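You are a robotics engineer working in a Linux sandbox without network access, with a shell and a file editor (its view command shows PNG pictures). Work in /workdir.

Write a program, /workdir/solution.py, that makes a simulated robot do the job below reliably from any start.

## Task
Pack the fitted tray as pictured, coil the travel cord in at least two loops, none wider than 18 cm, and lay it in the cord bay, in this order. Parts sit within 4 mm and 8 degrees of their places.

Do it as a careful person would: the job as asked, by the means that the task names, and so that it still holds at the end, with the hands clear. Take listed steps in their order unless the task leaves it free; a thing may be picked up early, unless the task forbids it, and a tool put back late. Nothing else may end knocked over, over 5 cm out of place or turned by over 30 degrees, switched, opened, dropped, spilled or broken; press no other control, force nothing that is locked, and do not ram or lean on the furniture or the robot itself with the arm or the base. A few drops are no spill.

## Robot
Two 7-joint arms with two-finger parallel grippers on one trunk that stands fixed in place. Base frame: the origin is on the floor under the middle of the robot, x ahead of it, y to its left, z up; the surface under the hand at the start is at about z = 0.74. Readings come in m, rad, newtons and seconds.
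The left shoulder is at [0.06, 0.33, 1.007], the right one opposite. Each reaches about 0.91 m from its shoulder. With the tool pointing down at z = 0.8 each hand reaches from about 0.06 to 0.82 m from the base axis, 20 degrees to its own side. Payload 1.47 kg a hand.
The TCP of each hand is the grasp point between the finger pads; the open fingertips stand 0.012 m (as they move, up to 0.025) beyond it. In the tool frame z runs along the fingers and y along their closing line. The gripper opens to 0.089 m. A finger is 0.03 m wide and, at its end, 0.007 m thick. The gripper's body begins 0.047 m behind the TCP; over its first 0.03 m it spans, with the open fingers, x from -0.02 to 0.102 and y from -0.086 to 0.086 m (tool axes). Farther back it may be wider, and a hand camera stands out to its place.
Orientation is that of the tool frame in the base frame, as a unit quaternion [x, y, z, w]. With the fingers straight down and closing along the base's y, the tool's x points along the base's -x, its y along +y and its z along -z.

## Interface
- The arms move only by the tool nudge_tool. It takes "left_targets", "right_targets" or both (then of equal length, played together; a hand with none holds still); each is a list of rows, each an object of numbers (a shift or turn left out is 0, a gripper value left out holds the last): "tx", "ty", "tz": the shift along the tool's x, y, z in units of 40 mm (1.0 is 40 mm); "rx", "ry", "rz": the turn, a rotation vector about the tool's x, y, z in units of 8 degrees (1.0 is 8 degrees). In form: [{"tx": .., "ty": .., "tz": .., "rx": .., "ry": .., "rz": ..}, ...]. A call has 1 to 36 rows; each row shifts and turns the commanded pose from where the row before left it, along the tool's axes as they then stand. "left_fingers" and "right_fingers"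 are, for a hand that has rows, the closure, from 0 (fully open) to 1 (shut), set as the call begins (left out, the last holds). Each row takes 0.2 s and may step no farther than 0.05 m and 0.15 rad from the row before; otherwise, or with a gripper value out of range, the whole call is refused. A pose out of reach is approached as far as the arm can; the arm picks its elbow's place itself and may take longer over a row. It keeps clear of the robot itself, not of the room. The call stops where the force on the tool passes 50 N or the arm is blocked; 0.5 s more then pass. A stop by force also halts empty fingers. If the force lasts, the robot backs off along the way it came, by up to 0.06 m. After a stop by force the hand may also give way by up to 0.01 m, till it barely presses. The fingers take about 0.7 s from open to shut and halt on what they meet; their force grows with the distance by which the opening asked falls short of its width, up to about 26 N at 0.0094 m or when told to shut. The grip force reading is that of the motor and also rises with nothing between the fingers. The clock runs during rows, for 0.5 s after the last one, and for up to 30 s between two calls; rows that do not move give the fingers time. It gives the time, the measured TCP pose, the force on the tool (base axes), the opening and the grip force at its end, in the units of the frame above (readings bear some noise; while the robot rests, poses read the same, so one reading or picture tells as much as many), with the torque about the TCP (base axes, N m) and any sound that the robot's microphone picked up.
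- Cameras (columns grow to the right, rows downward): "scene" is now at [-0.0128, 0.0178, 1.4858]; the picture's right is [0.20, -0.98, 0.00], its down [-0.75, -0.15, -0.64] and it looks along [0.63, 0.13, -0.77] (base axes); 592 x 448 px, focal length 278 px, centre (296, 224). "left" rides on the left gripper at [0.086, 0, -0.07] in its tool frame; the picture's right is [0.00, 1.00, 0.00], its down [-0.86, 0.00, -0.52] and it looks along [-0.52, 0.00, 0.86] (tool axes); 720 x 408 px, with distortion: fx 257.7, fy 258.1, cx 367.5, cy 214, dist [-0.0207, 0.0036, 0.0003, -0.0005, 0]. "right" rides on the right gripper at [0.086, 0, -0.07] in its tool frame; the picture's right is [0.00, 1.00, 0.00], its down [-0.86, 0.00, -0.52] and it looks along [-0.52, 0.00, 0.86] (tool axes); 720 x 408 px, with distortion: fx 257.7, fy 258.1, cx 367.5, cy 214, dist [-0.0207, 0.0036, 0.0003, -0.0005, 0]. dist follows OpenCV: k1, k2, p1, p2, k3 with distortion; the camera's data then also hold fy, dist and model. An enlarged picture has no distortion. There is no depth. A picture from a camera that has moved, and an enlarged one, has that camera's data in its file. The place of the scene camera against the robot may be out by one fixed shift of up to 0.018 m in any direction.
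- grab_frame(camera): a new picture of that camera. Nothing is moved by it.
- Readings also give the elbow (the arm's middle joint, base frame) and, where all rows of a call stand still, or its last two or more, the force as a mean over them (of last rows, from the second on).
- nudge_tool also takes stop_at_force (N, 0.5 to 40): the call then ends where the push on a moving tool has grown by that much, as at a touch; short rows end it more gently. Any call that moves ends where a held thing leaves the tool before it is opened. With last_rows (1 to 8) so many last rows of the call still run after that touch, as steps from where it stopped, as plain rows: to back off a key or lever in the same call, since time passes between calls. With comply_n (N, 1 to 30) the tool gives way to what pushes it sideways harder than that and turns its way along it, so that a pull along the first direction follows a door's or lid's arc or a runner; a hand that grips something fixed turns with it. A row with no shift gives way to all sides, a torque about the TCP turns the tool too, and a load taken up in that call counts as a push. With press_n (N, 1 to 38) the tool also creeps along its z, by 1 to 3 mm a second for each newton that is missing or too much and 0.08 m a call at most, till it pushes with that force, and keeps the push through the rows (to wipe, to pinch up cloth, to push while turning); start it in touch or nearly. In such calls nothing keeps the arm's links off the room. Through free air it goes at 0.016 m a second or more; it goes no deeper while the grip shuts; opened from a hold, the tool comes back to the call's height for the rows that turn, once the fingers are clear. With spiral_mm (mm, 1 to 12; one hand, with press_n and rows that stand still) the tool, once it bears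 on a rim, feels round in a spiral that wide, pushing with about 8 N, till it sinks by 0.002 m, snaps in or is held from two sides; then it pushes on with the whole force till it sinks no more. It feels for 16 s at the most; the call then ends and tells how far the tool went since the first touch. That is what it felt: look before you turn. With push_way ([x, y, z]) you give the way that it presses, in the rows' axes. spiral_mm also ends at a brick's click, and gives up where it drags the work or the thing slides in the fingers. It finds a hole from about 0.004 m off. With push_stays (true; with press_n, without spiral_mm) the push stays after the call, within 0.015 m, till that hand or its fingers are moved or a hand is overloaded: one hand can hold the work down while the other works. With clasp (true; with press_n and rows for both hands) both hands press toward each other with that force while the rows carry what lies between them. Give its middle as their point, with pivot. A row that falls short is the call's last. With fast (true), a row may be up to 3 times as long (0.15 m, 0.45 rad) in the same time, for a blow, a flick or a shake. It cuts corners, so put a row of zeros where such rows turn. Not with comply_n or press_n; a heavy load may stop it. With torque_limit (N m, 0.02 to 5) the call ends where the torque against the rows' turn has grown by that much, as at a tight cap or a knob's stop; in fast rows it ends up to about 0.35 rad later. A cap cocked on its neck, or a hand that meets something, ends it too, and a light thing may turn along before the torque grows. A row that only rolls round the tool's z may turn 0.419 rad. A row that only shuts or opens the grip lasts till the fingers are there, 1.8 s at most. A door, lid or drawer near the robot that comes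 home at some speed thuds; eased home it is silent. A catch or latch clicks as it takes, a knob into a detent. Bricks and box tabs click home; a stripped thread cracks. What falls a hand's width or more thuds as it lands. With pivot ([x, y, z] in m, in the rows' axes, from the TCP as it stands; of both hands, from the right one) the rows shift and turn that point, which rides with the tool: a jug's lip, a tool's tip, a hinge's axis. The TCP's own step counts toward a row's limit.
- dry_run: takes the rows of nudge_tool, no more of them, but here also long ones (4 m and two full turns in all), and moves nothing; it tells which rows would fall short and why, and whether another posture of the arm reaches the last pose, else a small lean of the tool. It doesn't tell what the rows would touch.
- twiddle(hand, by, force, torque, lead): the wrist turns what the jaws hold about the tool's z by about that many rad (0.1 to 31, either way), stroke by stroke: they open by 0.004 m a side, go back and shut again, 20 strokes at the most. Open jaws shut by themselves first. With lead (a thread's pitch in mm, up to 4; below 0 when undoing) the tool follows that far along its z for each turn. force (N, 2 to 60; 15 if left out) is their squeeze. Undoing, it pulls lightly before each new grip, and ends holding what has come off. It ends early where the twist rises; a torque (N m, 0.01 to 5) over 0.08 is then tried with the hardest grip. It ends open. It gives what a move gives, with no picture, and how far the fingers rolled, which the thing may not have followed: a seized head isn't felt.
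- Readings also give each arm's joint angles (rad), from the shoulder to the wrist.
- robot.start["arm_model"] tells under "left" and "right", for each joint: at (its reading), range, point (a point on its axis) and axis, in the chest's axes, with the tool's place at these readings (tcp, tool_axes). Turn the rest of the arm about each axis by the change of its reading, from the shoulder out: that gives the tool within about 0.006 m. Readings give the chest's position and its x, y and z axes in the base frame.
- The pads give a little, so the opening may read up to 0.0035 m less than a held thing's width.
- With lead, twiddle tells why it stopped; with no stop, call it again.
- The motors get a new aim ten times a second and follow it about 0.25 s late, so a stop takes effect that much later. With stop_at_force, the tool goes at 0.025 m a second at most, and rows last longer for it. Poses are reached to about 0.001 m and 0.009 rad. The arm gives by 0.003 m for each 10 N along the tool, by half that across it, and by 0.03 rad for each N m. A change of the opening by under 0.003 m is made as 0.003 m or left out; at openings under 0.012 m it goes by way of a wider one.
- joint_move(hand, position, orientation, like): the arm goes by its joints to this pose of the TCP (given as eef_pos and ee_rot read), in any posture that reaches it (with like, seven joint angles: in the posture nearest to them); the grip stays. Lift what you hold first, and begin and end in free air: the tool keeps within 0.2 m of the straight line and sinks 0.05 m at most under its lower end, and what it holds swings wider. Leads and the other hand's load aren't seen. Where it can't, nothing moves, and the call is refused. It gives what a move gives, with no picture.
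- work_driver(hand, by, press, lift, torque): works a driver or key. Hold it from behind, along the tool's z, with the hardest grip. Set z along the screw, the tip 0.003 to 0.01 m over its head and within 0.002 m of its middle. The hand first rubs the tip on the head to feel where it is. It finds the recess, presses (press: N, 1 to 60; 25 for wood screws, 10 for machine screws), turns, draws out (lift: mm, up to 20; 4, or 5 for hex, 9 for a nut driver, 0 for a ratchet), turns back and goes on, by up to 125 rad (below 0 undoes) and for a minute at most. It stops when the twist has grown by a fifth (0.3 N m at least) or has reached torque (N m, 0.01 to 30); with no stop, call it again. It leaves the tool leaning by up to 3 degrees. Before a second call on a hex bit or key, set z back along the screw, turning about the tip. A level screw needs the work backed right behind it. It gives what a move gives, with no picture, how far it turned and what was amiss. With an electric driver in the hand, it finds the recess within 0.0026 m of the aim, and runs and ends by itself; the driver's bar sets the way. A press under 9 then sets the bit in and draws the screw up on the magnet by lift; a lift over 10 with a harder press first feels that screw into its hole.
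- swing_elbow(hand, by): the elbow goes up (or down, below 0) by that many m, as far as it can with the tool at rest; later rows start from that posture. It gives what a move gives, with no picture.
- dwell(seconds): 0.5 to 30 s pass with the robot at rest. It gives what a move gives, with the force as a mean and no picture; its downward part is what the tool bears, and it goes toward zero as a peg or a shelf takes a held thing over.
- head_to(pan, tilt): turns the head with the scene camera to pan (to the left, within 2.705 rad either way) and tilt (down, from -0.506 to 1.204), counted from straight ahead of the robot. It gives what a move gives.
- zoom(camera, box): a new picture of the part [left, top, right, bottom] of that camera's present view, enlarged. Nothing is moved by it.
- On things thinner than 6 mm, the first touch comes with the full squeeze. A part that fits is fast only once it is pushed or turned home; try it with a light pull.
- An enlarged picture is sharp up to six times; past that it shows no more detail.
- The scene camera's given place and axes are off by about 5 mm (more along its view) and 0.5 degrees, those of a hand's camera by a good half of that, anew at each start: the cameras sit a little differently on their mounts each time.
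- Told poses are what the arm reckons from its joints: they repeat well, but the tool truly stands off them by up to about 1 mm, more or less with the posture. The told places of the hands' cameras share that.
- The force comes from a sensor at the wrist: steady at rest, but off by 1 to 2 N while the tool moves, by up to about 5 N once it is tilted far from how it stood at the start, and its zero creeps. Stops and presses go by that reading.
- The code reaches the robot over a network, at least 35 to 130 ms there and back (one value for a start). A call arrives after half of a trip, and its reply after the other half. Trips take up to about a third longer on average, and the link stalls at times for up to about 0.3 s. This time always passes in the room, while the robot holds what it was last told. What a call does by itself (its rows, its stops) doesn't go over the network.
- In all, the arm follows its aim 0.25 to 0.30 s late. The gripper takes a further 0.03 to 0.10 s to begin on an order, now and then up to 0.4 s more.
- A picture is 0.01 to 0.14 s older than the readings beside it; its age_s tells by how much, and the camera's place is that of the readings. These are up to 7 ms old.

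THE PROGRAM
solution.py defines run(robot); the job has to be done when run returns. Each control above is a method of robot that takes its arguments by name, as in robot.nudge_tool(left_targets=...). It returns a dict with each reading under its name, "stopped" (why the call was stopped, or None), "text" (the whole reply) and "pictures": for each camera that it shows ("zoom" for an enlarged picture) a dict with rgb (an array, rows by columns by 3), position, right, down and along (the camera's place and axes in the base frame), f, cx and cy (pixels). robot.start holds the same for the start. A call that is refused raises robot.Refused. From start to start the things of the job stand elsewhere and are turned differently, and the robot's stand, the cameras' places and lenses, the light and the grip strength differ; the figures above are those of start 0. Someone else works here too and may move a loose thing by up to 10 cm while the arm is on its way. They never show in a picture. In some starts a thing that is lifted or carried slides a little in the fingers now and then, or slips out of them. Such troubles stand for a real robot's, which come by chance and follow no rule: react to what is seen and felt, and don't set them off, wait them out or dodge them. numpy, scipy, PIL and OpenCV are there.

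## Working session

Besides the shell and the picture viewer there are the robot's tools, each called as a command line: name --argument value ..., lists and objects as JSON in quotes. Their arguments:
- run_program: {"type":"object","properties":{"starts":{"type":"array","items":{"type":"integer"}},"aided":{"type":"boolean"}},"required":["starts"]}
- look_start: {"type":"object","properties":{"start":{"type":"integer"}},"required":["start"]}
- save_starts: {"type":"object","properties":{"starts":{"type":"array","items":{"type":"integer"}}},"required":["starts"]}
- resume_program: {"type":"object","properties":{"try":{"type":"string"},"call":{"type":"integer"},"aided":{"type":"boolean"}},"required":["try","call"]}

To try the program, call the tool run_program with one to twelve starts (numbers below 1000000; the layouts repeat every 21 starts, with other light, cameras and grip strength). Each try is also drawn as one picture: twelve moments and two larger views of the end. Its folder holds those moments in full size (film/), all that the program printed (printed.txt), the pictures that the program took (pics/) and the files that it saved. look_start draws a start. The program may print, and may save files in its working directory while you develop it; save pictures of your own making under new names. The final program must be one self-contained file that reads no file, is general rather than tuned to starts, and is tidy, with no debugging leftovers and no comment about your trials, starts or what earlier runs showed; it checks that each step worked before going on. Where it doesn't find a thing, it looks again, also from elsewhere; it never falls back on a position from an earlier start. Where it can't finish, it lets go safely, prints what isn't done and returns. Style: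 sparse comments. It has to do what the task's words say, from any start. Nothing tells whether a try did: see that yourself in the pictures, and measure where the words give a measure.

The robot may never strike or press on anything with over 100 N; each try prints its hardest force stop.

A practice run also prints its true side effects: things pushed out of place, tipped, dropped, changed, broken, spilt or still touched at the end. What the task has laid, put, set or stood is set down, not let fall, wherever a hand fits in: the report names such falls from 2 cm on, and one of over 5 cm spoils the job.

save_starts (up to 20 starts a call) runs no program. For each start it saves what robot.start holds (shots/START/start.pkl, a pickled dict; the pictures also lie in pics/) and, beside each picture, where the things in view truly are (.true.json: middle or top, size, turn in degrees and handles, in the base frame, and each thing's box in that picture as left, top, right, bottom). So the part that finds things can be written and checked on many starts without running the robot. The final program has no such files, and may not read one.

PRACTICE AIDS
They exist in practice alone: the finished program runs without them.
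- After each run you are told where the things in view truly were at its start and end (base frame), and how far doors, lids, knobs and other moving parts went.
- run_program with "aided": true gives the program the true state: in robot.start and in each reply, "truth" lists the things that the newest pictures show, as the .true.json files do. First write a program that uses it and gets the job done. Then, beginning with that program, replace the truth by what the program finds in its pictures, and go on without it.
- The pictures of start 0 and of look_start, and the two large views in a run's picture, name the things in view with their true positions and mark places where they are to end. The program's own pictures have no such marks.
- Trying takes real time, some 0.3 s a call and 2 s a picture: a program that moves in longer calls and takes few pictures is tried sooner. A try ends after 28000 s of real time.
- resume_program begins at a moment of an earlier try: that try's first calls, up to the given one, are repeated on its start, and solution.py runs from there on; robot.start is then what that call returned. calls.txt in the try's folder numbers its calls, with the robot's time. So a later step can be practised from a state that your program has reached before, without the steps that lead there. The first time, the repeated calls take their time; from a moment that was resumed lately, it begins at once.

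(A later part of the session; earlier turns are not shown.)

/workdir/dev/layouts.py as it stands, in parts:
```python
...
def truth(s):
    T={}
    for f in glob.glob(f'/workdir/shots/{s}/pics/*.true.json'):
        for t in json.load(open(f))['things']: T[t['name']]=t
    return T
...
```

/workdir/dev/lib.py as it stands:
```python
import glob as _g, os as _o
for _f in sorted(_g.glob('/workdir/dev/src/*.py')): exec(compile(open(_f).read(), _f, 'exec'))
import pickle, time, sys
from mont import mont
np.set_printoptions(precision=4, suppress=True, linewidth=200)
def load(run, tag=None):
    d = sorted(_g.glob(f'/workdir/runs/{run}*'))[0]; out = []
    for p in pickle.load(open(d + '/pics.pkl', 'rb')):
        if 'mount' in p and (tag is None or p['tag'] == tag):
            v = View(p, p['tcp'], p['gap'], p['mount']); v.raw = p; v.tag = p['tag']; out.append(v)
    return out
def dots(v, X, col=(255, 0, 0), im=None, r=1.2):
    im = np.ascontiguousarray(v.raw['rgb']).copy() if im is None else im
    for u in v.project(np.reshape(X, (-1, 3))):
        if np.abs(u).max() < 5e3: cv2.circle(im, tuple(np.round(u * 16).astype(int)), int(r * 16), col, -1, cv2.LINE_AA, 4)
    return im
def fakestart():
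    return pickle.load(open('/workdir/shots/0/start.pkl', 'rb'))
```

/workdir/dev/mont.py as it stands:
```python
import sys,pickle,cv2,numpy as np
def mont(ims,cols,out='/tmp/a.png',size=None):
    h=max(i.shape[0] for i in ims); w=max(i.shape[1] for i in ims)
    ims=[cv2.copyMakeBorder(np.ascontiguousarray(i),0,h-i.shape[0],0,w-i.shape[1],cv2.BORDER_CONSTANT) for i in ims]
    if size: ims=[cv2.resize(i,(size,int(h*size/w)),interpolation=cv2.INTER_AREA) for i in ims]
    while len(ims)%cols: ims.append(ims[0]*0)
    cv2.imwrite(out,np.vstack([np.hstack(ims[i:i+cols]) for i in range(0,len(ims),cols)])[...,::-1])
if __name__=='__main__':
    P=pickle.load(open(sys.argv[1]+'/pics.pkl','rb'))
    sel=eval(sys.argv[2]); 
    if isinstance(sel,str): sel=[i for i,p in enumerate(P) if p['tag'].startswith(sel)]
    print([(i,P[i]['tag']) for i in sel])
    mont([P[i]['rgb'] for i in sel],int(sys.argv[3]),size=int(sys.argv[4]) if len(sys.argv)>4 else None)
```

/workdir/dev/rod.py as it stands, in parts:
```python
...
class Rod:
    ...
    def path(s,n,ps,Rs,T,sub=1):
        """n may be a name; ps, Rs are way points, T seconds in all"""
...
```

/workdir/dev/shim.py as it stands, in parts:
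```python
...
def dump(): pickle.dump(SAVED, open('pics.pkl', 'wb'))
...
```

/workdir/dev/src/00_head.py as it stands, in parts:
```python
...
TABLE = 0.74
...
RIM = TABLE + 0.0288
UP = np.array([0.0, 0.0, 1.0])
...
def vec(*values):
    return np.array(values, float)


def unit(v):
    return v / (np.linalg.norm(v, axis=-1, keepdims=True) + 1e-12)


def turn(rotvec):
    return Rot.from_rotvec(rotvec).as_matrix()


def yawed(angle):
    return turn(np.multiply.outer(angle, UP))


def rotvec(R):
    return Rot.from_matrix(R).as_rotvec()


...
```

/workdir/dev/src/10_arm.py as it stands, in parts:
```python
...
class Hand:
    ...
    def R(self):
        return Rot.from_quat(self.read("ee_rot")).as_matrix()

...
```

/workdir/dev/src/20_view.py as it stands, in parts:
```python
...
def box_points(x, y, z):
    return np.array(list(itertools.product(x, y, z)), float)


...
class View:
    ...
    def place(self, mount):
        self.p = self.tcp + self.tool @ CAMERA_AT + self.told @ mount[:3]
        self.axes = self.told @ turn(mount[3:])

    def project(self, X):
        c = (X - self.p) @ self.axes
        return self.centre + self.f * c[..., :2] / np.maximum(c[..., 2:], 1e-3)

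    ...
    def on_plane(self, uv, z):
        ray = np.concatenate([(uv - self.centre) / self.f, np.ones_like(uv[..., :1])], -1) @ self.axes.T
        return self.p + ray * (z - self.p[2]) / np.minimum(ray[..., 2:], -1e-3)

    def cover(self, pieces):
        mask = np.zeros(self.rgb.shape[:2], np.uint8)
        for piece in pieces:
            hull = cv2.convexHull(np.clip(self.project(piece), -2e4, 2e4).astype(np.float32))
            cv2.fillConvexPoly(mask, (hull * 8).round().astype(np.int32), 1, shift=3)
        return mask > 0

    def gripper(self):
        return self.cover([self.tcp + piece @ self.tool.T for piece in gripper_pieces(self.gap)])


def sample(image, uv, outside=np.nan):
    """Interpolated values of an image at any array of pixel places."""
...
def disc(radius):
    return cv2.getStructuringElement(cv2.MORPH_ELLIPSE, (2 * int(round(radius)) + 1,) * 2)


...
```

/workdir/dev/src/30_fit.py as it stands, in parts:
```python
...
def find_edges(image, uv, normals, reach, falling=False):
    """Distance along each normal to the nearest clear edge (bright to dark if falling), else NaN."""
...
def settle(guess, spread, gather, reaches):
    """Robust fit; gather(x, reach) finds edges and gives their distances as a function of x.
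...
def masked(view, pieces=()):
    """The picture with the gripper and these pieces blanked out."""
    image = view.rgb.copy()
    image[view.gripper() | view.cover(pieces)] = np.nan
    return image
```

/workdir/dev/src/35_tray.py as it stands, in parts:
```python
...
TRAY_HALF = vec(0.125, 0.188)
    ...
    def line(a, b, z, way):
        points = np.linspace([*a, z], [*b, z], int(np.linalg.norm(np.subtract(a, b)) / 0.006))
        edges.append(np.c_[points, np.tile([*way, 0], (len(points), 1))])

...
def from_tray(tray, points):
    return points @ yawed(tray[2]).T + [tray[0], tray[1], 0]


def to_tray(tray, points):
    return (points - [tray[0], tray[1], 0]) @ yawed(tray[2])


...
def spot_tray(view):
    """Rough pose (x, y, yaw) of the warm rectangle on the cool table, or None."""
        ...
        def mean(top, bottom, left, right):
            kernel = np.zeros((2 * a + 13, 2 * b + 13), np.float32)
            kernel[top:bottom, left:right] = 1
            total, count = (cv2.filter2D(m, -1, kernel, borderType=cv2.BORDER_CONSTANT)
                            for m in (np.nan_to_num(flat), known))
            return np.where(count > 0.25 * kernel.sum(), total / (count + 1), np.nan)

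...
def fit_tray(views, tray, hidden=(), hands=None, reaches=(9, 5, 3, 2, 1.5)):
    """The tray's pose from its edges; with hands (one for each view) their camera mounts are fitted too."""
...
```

View /tmp/a.png

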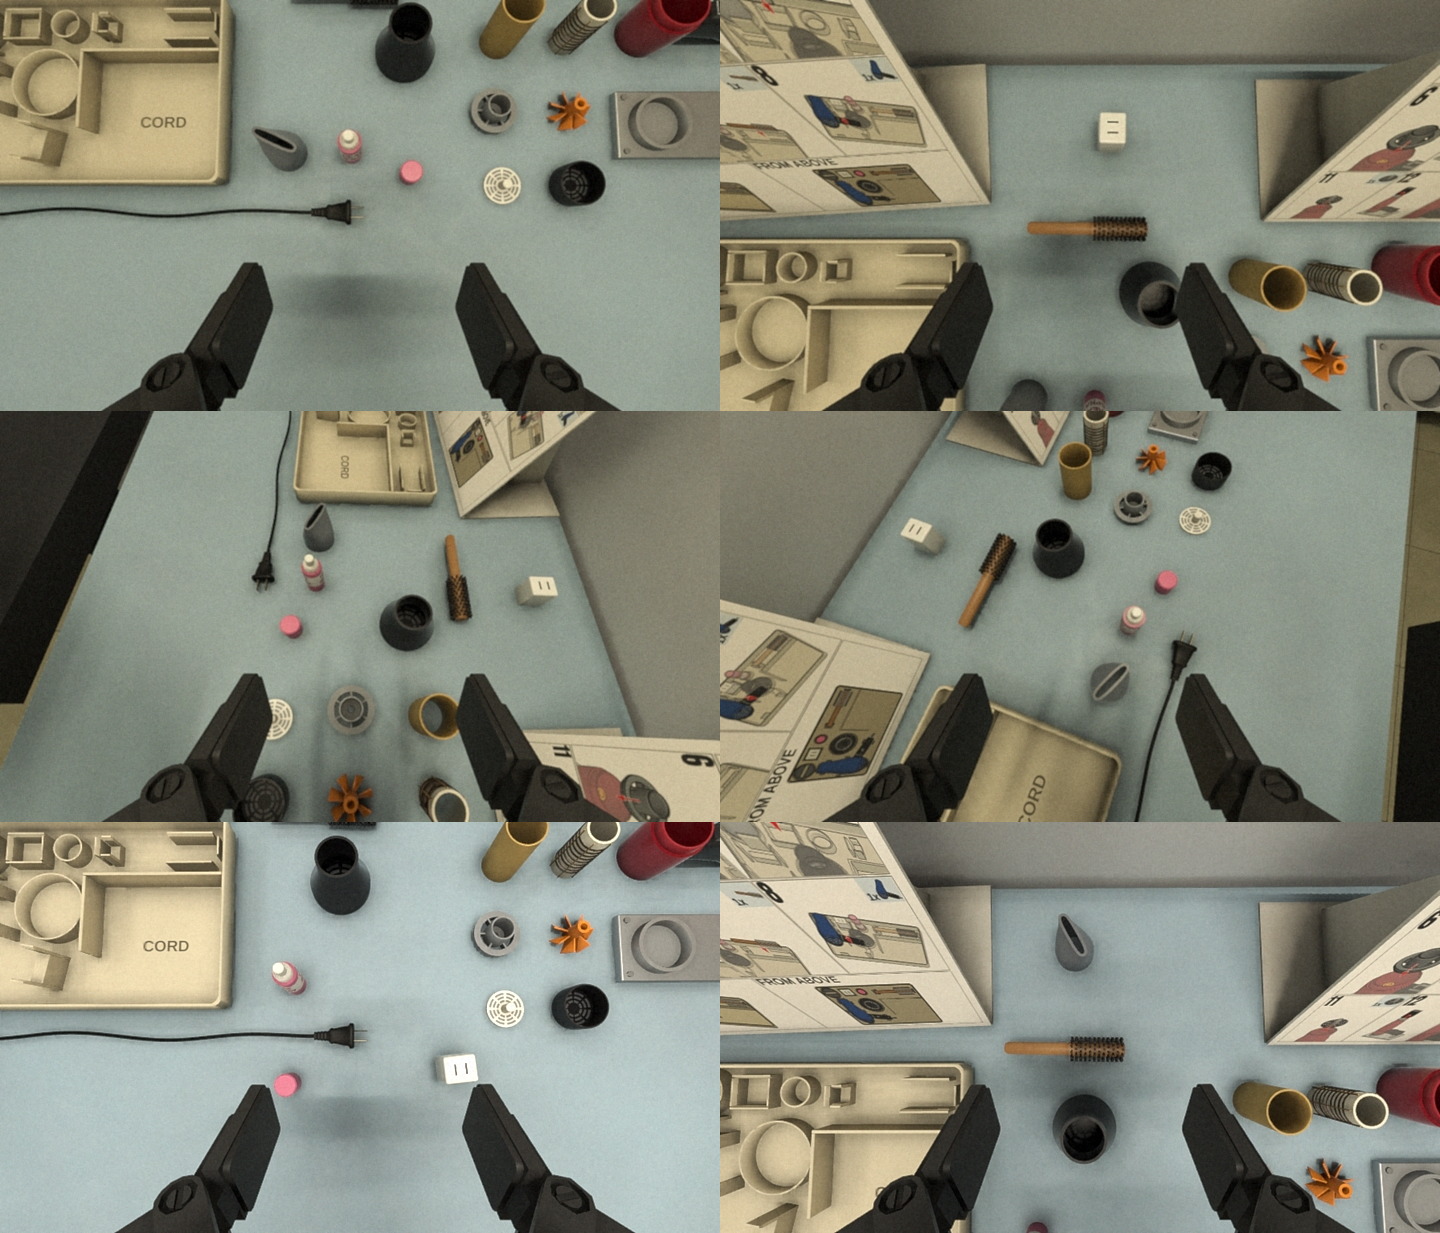

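```bash
cd /workdir && cat > dev/src/40_parts.py <<'E'
# ---------------------------------------------------------------- the parts

def loft(levels, a, b=None, power=2.0, corners=40):
    """Convex pieces between rounded sections along z, from millimetres."""
    angle = np.arange(corners) * 2 * np.pi / corners
    circle = np.c_[np.cos(angle), np.sin(angle)]
    sections = [np.c_[np.sign(circle) * np.abs(circle) ** (2 / e) * [x, y], np.full(corners, z)] / 1000
                for z, x, y, e in np.broadcast(levels, a, a if b is None else b, power)]
    return [np.r_[low, high] for low, high in zip(sections, sections[1:])]


def laid(pieces, way, at=(0, 0, 0)):
    """The same pieces with their z along a level direction."""
    axes = np.array([np.cross(UP, way), UP, way])
    return [piece @ axes + at for piece in pieces]


HANDLE_WAY = yawed(np.radians(-101.3))[:, 0]
SHAPES = {
    "diffuser": loft([0, 13, 18, 28.5, 36.5, 56], [40, 40, 37, 29.2, 25.5, 25.5]),
    "nozzle": loft([0, 15.5, 27.7, 35.6, 44.4, 54], [25.5, 25.5, 27.2, 27.6, 28, 28],
                   [25.5, 25.5, 20, 15.5, 10.4, 7.5], [2, 2, 2.3, 2.55, 2.7, 3]),
    "adapter": loft([0, 38.5], 19, 16, 12) + loft([38.5, 40], [19, 17.8], [16, 14.8], 12),
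    "spray": loft([0, 49.3], 14) + loft([49.3, 58], 10.3) + loft([58, 69.7], 5.6),
    "cap": loft([0, 22.6, 24], [14, 14, 12.55]),
    "brush": laid(loft([-75, -71, 7], [5, 8, 8]) + loft([7, 73], 15.7), vec(1, 0, 0), 0.0155 * UP),
    "dryer": laid(loft([0, 3, 10, 20, 32, 60, 80, 100, 120, 140, 162],
                       [8.5, 16.8, 24, 29.9, 34.5, 36.6, 33.6, 28.9, 25.1, 21.9, 20.7]), vec(1, 0, 0))
    + laid(loft([25, 52, 100, 119, 120, 136], [16.8, 17.8, 16.4, 13.1, 6.5, 5], [14, 14.8, 13.9, 12.7, 7.9, 4], 2.8),
           HANDLE_WAY, (0.054, 0, 0)),
    "plug": laid(loft([-34, -15.3, -13, 10.6, 13.3, 17.9], [5.4, 6.9, 9.6, 13.4, 16.9, 16.3],
                      [5.2, 7, 7.8, 9, 9, 9]), vec(1, 0, 0)),
}


def frame(p, R):
    T = np.eye(4)
    T[:3, :3], T[:3, 3] = R, p
    return T


def moved(T, points):
    return points @ T[:3, :3].T + T[:3, 3]


def placed(name, T):
    return [moved(T, piece) for piece in SHAPES[name]]


def outline(view, pieces, step):
    """Points that make up the silhouette of the pieces, and its outward normals in the picture."""
    hulls = []
    for piece in pieces:
        uv = view.project(piece)
        ring = cv2.convexHull(uv.astype(np.float32), returnPoints=False)[:, 0]
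        ring = np.r_[ring, ring[0]]
        sides = np.diff(uv[ring], axis=0)
        normals = unit(sides)[:, ::-1] * [1, -1]
        hulls.append((piece[ring], np.r_[0, np.linalg.norm(sides, axis=1).cumsum()], normals,
                      (uv[ring[1:]] * normals).sum(1)))
    points, ways = [], []
    for corners, length, normals, _ in hulls:
        s = np.arange(step / 2, length[-1], max(step, length[-1] / 400))
        points.append(np.array([np.interp(s, length, c) for c in corners.T]).T)
        ways.append(normals[np.searchsorted(length, s) - 1])
    points, ways = np.concatenate(points), np.concatenate(ways)
    beyond = view.project(points) + 0.6 * ways
    free = np.all([(beyond @ normals.T - level).max(1) > 0 for _, _, normals, level in hulls], 0)
    return points[free], ways[free]


def fit_shape(name, T, views, spread, reaches, about=None, hidden=()):
    """The pose near T at which the shape's silhouette meets the edges, and the share that does.

    spread: how far it may shift (m) and turn (rad) along the axes of the frame about; reaches in mm."""
    about = frame(T[:3, 3], np.eye(3)) if about is None else about
    free = np.flatnonzero(spread)
    images = [masked(view, hidden) for view in views]
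    inside = np.linalg.solve(about, T)

    def pose(x):
        change = np.zeros(6)
        change[free] = x
        return about @ frame(change[:3], turn(change[3:])) @ inside

    def gather(x, reach):
        marks, now = [], pose(x)
        for view, image in zip(views, images):
            scale = view.scale(now[:3, 3]) / 1000
            points, normals = outline(view, placed(name, now), max(2.5, 2 * scale))
            seen = np.isfinite(sample(image, view.project(points))[:, 0])
            if seen.sum() > 5:
                uv, normals = view.project(points[seen]), normals[seen]
                offsets = find_edges(image, uv, normals, max(1.5, reach * scale))
                marks.append((view, moved(np.linalg.inv(now), points[seen]), uv + offsets[:, None] * normals,
                              normals / max(scale, 0.7)))
        return lambda y: np.concatenate([np.zeros(0)] + [
            ((view.project(moved(pose(y), points)) - uv) * normals).sum(1) for view, points, uv, normals in marks])

    x, share = settle(np.zeros(len(free)), np.array(spread)[free], gather, reaches)
    return pose(x), share


E
cat > dev/data.py <<'E'
from lib import *
import json,os
NAMES={'diffuser':'diffuser bowl','nozzle':'styling nozzle','adapter':'plug adapter','spray':'heat spray','cap':'heat spray cap','brush':'round brush','dryer':'blue travel dryer','plug':'travel dryer plug'}
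class H:
    def __init__(s): s.mount=np.zeros(6)
def survey(s):
    from layouts import truth
    V=load(f'014_start{s}/'); f=f'/tmp/cal{s}.pkl'; L,R=H(),H(); hands=[L if v.tag in 'LD' else R for v in V]
    if not os.path.exists(f):
        for v in V: v.place(np.zeros(6))
        tray,sh=fit_tray(V,spot_tray(V[0]),hands=hands); pickle.dump((tray,L.mount,R.mount,sh),open(f,'wb'))
    tray,L.mount,R.mount,sh=pickle.load(open(f,'rb'))
    for v,h in zip(V,hands): v.place(h.mount)
    T=truth(s); T.update(json.load(open(f'/workdir/runs/014_start{s}/truth.json'))); P={}
    for n,k in NAMES.items():
        t=T[k]; P[n]=frame(vec(*t['centre'][:2],TABLE),yawed(np.radians(t['yaw'])))
    P['dryer']=frame(vec(tray[0]+.028,tray[1]+.393,.782),turn([.24,.14,-.022])); P['plug'][2,3]=.749
    return V,tray,P,sh
E
cat > /tmp/t.py <<'E'
import sys; sys.path.insert(0,'/workdir/dev')
from data import *
for s in range(12):
    V,tray,P,sh=survey(s); o=f'{s} {tray} {sh:.2f} '
    for n in NAMES:
        W=[v for v in V if v.tag in ('D' if n=='dryer' else 'P')]
        T0=P[n].copy(); T0[:2,3]+=[.003,-.002]
        T,share=fit_shape(n,T0,W,[.01,.01,0,0,0,0 if n in('diffuser','spray','cap') else .2],(6,4,2,1.5))
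        d=(T[:3,3]-P[n][:3,3])*1000; o+=f'{n[:3]}({d[0]:.1f},{d[1]:.1f},{np.degrees(rotvec(T[:3,:3]@P[n][:3,:3].T)[2]):.0f} {share:.2f}) '
    print(o)
E
time python3 /tmp/t.py; tail -2 /tmp/fit3.log
```

```text
28 5.17 5.78 s 0.37 [-2.012, 0.437, -0.755, -0.768, -0.497, -3.861, -0.003, -0.248, -0.091, -0.002, -4.007, 1.01, 0.399, -3.691, -0.001, -0.003]
29 5.26 5.52 s 0.38 [-2.021, 0.359, -0.798, -0.821, -0.403, -3.838, -0.03, -0.226, -0.099, -0.002, -3.905, 1.01, 0.522, -3.734, 0.001, -0.003]Traceback (most recent call last):
  File "/tmp/t.py", line 4, in <module>
    V,tray,P,sh=survey(s); o=f'{s} {tray} {sh:.2f} '
                ~~~~~~^^^
  File "/workdir/dev/data.py", line 8, in survey
    V=load(f'014_start{s}/'); f=f'/tmp/cal{s}.pkl'; L,R=H(),H(); hands=[L if v.tag in 'LD' else R for v in V]
  File "/workdir/dev/lib.py", line 8, in load
    for p in pickle.load(open(d + '/pics.pkl', 'rb')):
                         ~~~~^^^^^^^^^^^^^^^^^^^^^^^
NotADirectoryError: [Errno 20] Not a directory: '/workdir/runs/014_start0/calls.txt/pics.pkl'

real	0m1.017s
user	0m0.639s
sys	0m0.053s
```

```bash
cd /workdir && sed -i "s#load(f'014_start{s}/')#load(f'014_start{s}')#" dev/data.py && time python3 /tmp/t.py
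```

```text
0 [0.6241 0.11   0.0007] 0.91 dif(-0.9,-1.0,0 0.75) noz(-1.3,0.6,1 0.82) ada(-0.9,-0.4,1 0.65) spr(-0.5,-0.2,0 0.66) cap(-1.5,0.2,0 0.62) bru(-0.8,0.2,-0 0.72) dry(0.5,0.5,0 0.82) plu(6.1,-3.2,-4 0.38) 
1 [ 0.6249  0.1101 -0.0002] 0.93 dif(-0.6,-0.2,0 0.95) noz(-0.6,0.0,-0 0.84) ada(0.1,0.2,-0 0.80) spr(0.1,0.3,0 0.88) cap(-0.2,0.0,0 0.86) bru(-0.4,0.2,-0 0.82) dry(0.6,0.6,0 0.75) plu(2.4,-1.6,2 0.32) 
2 [ 0.6255  0.06   -0.    ] 0.92 dif(-0.1,-0.2,0 0.82) noz(0.2,-0.2,-1 0.79) ada(-1.0,-1.4,0 0.80) spr(0.2,-0.1,0 0.83) cap(0.6,-0.9,0 0.90) bru(-0.1,-0.6,0 0.77) dry(0.5,0.6,0 0.79) plu(4.4,-1.8,-2 0.30) 
3 [ 0.6747  0.06   -0.0003] 0.92 dif(-0.1,0.3,0 0.84) noz(-0.2,-0.0,-1 0.83) ada(-0.7,1.0,-2 0.85) spr(-0.4,0.8,0 0.86) cap(-0.2,0.3,0 0.80) bru(-0.5,0.5,-0 0.79) dry(0.5,0.1,0 0.77) plu(2.6,-1.1,3 0.36) 
4 [ 0.6751  0.0601 -0.0006] 0.90 dif(0.3,0.3,0 0.76) noz(-0.7,-0.4,-5 0.70) ada(0.2,0.2,1 0.68) spr(-0.2,-0.7,0 0.73) cap(0.4,0.4,0 0.70) bru(-0.1,0.3,0 0.62) dry(1.1,0.4,0 0.76) plu(4.3,-0.9,2 0.35) 
5 [ 0.6753  0.0598 -0.0002] 0.91 dif(-0.7,-0.4,0 0.87) noz(-0.2,-0.2,-1 0.90) ada(-0.8,-0.2,0 0.86) spr(-0.6,-0.2,0 0.90) cap(-0.7,-0.2,0 0.77) bru(-0.3,-0.6,-0 0.77) dry(0.4,1.1,0 0.78) plu(4.9,-1.4,1 0.39) 
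6 [0.6248 0.1103 0.0009] 0.93 dif(-0.2,-0.5,0 0.87) noz(-0.6,0.2,-1 0.88) ada(0.3,-0.1,0 0.85) spr(-0.5,-0.2,0 0.90) cap(-0.3,-0.0,0 0.88) bru(0.1,0.3,-0 0.85) dry(0.1,0.6,0 0.83) plu(2.8,-3.7,-4 0.31) 
7 [0.6254 0.1108 0.0009] 0.92 dif(-0.2,-0.2,0 0.90) noz(0.7,0.2,-1 0.89) ada(0.0,-0.2,-0 0.80) spr(0.2,-0.1,0 0.88) cap(0.1,0.7,0 0.78) bru(0.3,0.4,-0 0.86) dry(-0.2,0.8,0 0.78) plu(3.1,-2.5,-3 0.33) 
8 [ 0.6251  0.0597 -0.    ] 0.94 dif(0.6,-0.2,0 0.98) noz(-0.1,0.0,0 0.91) ada(0.0,-0.0,-0 0.85) spr(-0.4,-0.7,0 0.90) cap(0.2,-0.7,0 0.88) bru(0.4,0.3,-0 0.89) dry(0.6,0.1,0 0.78) plu(4.1,-1.7,1 0.33) 
9 [0.6251 0.0607 0.0009] 0.92 dif(0.4,0.6,0 0.92) noz(0.3,0.1,-0 0.89) ada(0.4,-0.4,-0 0.93) spr(0.1,0.5,0 0.89) cap(0.2,-0.2,0 0.87) bru(0.3,0.9,0 0.85) dry(0.2,1.0,0 0.69) plu(2.9,-2.9,-3 0.34) 
10 [ 0.6245  0.1097 -0.0002] 0.93 dif(-0.2,-0.3,0 0.89) noz(-1.2,-0.6,0 0.89) ada(-0.2,0.5,-0 0.80) spr(0.1,0.1,0 0.77) cap(-0.9,-0.4,0 0.78) bru(-0.9,-0.2,-0 0.77) dry(0.6,-0.0,0 0.79) plu(5.6,-1.5,-0 0.35) 
11 [0.6747 0.0603 0.0006] 0.94 dif(0.1,0.2,0 0.98) noz(-0.3,0.3,-0 0.88) ada(-0.4,-0.1,1 0.91) spr(-0.7,-0.5,0 0.92) cap(-0.0,0.2,0 0.95) bru(0.3,0.6,-0 0.85) dry(0.3,0.8,0 0.78) plu(2.8,-3.9,-4 0.36) 
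real	0m12.252s
user	0m8.207s
sys	0m0.340s
```

```bash
cd /workdir && sed -i "s/P\['plug'\]\[2,3\]=.749/P['plug']=frame(P['plug'][:3,3]+[0,0,.009],yawed(-np.pi\/2))/" dev/data.py && cat > /tmp/t.py <<'E'
import sys; sys.path.insert(0,'/workdir/dev')
from data import *
S={n:[] for n in list(NAMES)+['table','tray']}
g=np.mgrid[0:720:6,0:408:6].reshape(2,-1).T.astype(float)
for s in range(12):
    V,tray,P,sh=survey(s)
    for v in V:
        if v.tag=='L': continue
        lg=np.log(v.rgb+6); X=to_tray(tray,v.on_plane(g,TABLE)); ok=(X[:,0]>-.38)&(X[:,0]<.13)&(X[:,1]>-.5)&(X[:,1]<.42)&((np.abs(X[:,:2])>TRAY_HALF+.02).any(1))
        c=sample(np.log(masked(v)+6),g[ok]); c=c[np.isfinite(c[:,0])]; ref=np.median(c,0)
        if v.tag=='P' and v is V[-1]: print(s,np.exp(ref)-6)
        def feat(c): c=c-ref; return np.c_[c.mean(1),c[:,0]-c[:,1],c[:,2]-c[:,1]]
        S['table'].append(feat(c)[::10]); gr=v.gripper()
        M={n:v.cover(placed(n,P[n])) for n in P}; M['tray']=v.cover([from_tray(tray,box_points((-.12,.12),(-.18,.18),(RIM,)))])
        for n in M:
            if n!='tray' and (v.tag=='P')==(n=='dryer'): continue
            m=(cv2.erode(M[n].astype(np.uint8),disc(2))>0)&~gr&~np.any([M[k] for k in M if k!=n],0)
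            f=feat(lg[m]); S[n].append(f[np.random.rand(len(f))<(200/(len(f)+1))])
im=[]
for n in S:
    F=np.concatenate(S[n]); t=np.full((300,480,3),255,np.uint8)
    for k,(i,j,a,b) in enumerate(((1,2,(-.6,1.2),(-1.,1.)),(1,0,(-.6,1.2),(-2.5,.8)))):
        Hh=np.histogram2d(-F[:,j],F[:,i],(300,240),((-b[1],-b[0]),a))[0]; t[:,240*k:240*k+240]=(255-np.clip(np.sqrt(Hh)*90,0,255))[...,None]
        for x in (-.5,0,.5,1): cv2.line(t,(int(240*k+(x-a[0])/1.8*240),0),(int(240*k+(x-a[0])/1.8*240),300),(255,120,120) if x==0 else (200,200,255))
        for y in np.arange(-2.5,1,.5): yy=int((b[1]-y)/(b[1]-b[0])*300); cv2.line(t,(240*k,yy),(240*k+240,yy),(255,120,120) if y==0 else (200,200,255))
    cv2.putText(t,n,(5,15),0,.6,(200,0,0),2); cv2.rectangle(t,(0,0),(479,299),(0,0,0)); im.append(t)
    print(n,np.percentile(F,[5,25,50,75,95],axis=0).T.round(2).tolist())
mont(im,3)
E
python3 /tmp/t.py
```

```text
0 [146.036  152.633  148.5399]
1 [142.4084 163.6366 166.7344]
2 [138.2354 150.1798 146.0103]
3 [139.2777 148.623  136.6059]
4 [146.075  167.4232 169.4305]
5 [174.8628 190.2457 187.958 ]
6 [117.1385 130.8533 127.3883]
7 [159.0589 171.9583 169.6535]
8 [156.8771 168.9563 164.4485]
9 [176.9417 194.6084 186.088 ]
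10 [121.0687 140.7485 143.701 ]
11 [141.1646 164.8734 169.445 ]
diffuser [[-2.82, -1.6, -1.41, -1.13, -0.54], [-0.02, 0.01, 0.04, 0.09, 0.14], [-0.08, -0.04, -0.01, 0.01, 0.03]]
nozzle [[-1.63, -0.84, -0.63, -0.51, -0.27], [0.01, 0.04, 0.06, 0.08, 0.09], [-0.04, -0.02, -0.02, -0.0, 0.01]]
adapter [[-0.42, -0.2, 0.29, 0.36, 0.48], [0.05, 0.08, 0.1, 0.12, 0.13], [-0.09, -0.08, -0.07, -0.06, -0.02]]
spray [[-0.75, -0.4, -0.21, 0.05, 0.34], [0.1, 0.12, 0.19, 0.39, 0.59], [-0.11, -0.08, -0.04, 0.04, 0.14]]
cap [[-0.78, -0.42, -0.04, 0.02, 0.17], [0.41, 0.55, 0.61, 0.65, 0.7], [0.07, 0.11, 0.13, 0.15, 0.17]]
brush [[-1.77, -1.36, -0.9, -0.44, -0.26], [0.06, 0.19, 0.32, 0.37, 0.4], [-0.47, -0.4, -0.31, -0.16, -0.05]]
dryer [[-1.44, -1.03, -0.63, -0.42, -0.27], [-0.38, -0.32, -0.26, 0.05, 0.13], [-0.08, -0.0, 0.39, 0.42, 0.45]]
plug [[-1.95, -1.58, -1.41, -1.26, -1.08], [0.01, 0.08, 0.1, 0.12, 0.14], [-0.14, -0.1, -0.08, -0.07, -0.04]]
table [[-0.97, -0.09, 0.0, 0.03, 0.14], [-0.02, -0.01, 0.0, 0.01, 0.06], [-0.03, -0.01, -0.0, 0.0, 0.01]]
tray [[-0.62, -0.21, -0.04, 0.12, 0.31], [0.15, 0.16, 0.17, 0.18, 0.2], [-0.29, -0.23, -0.22, -0.2, -0.19]]
```

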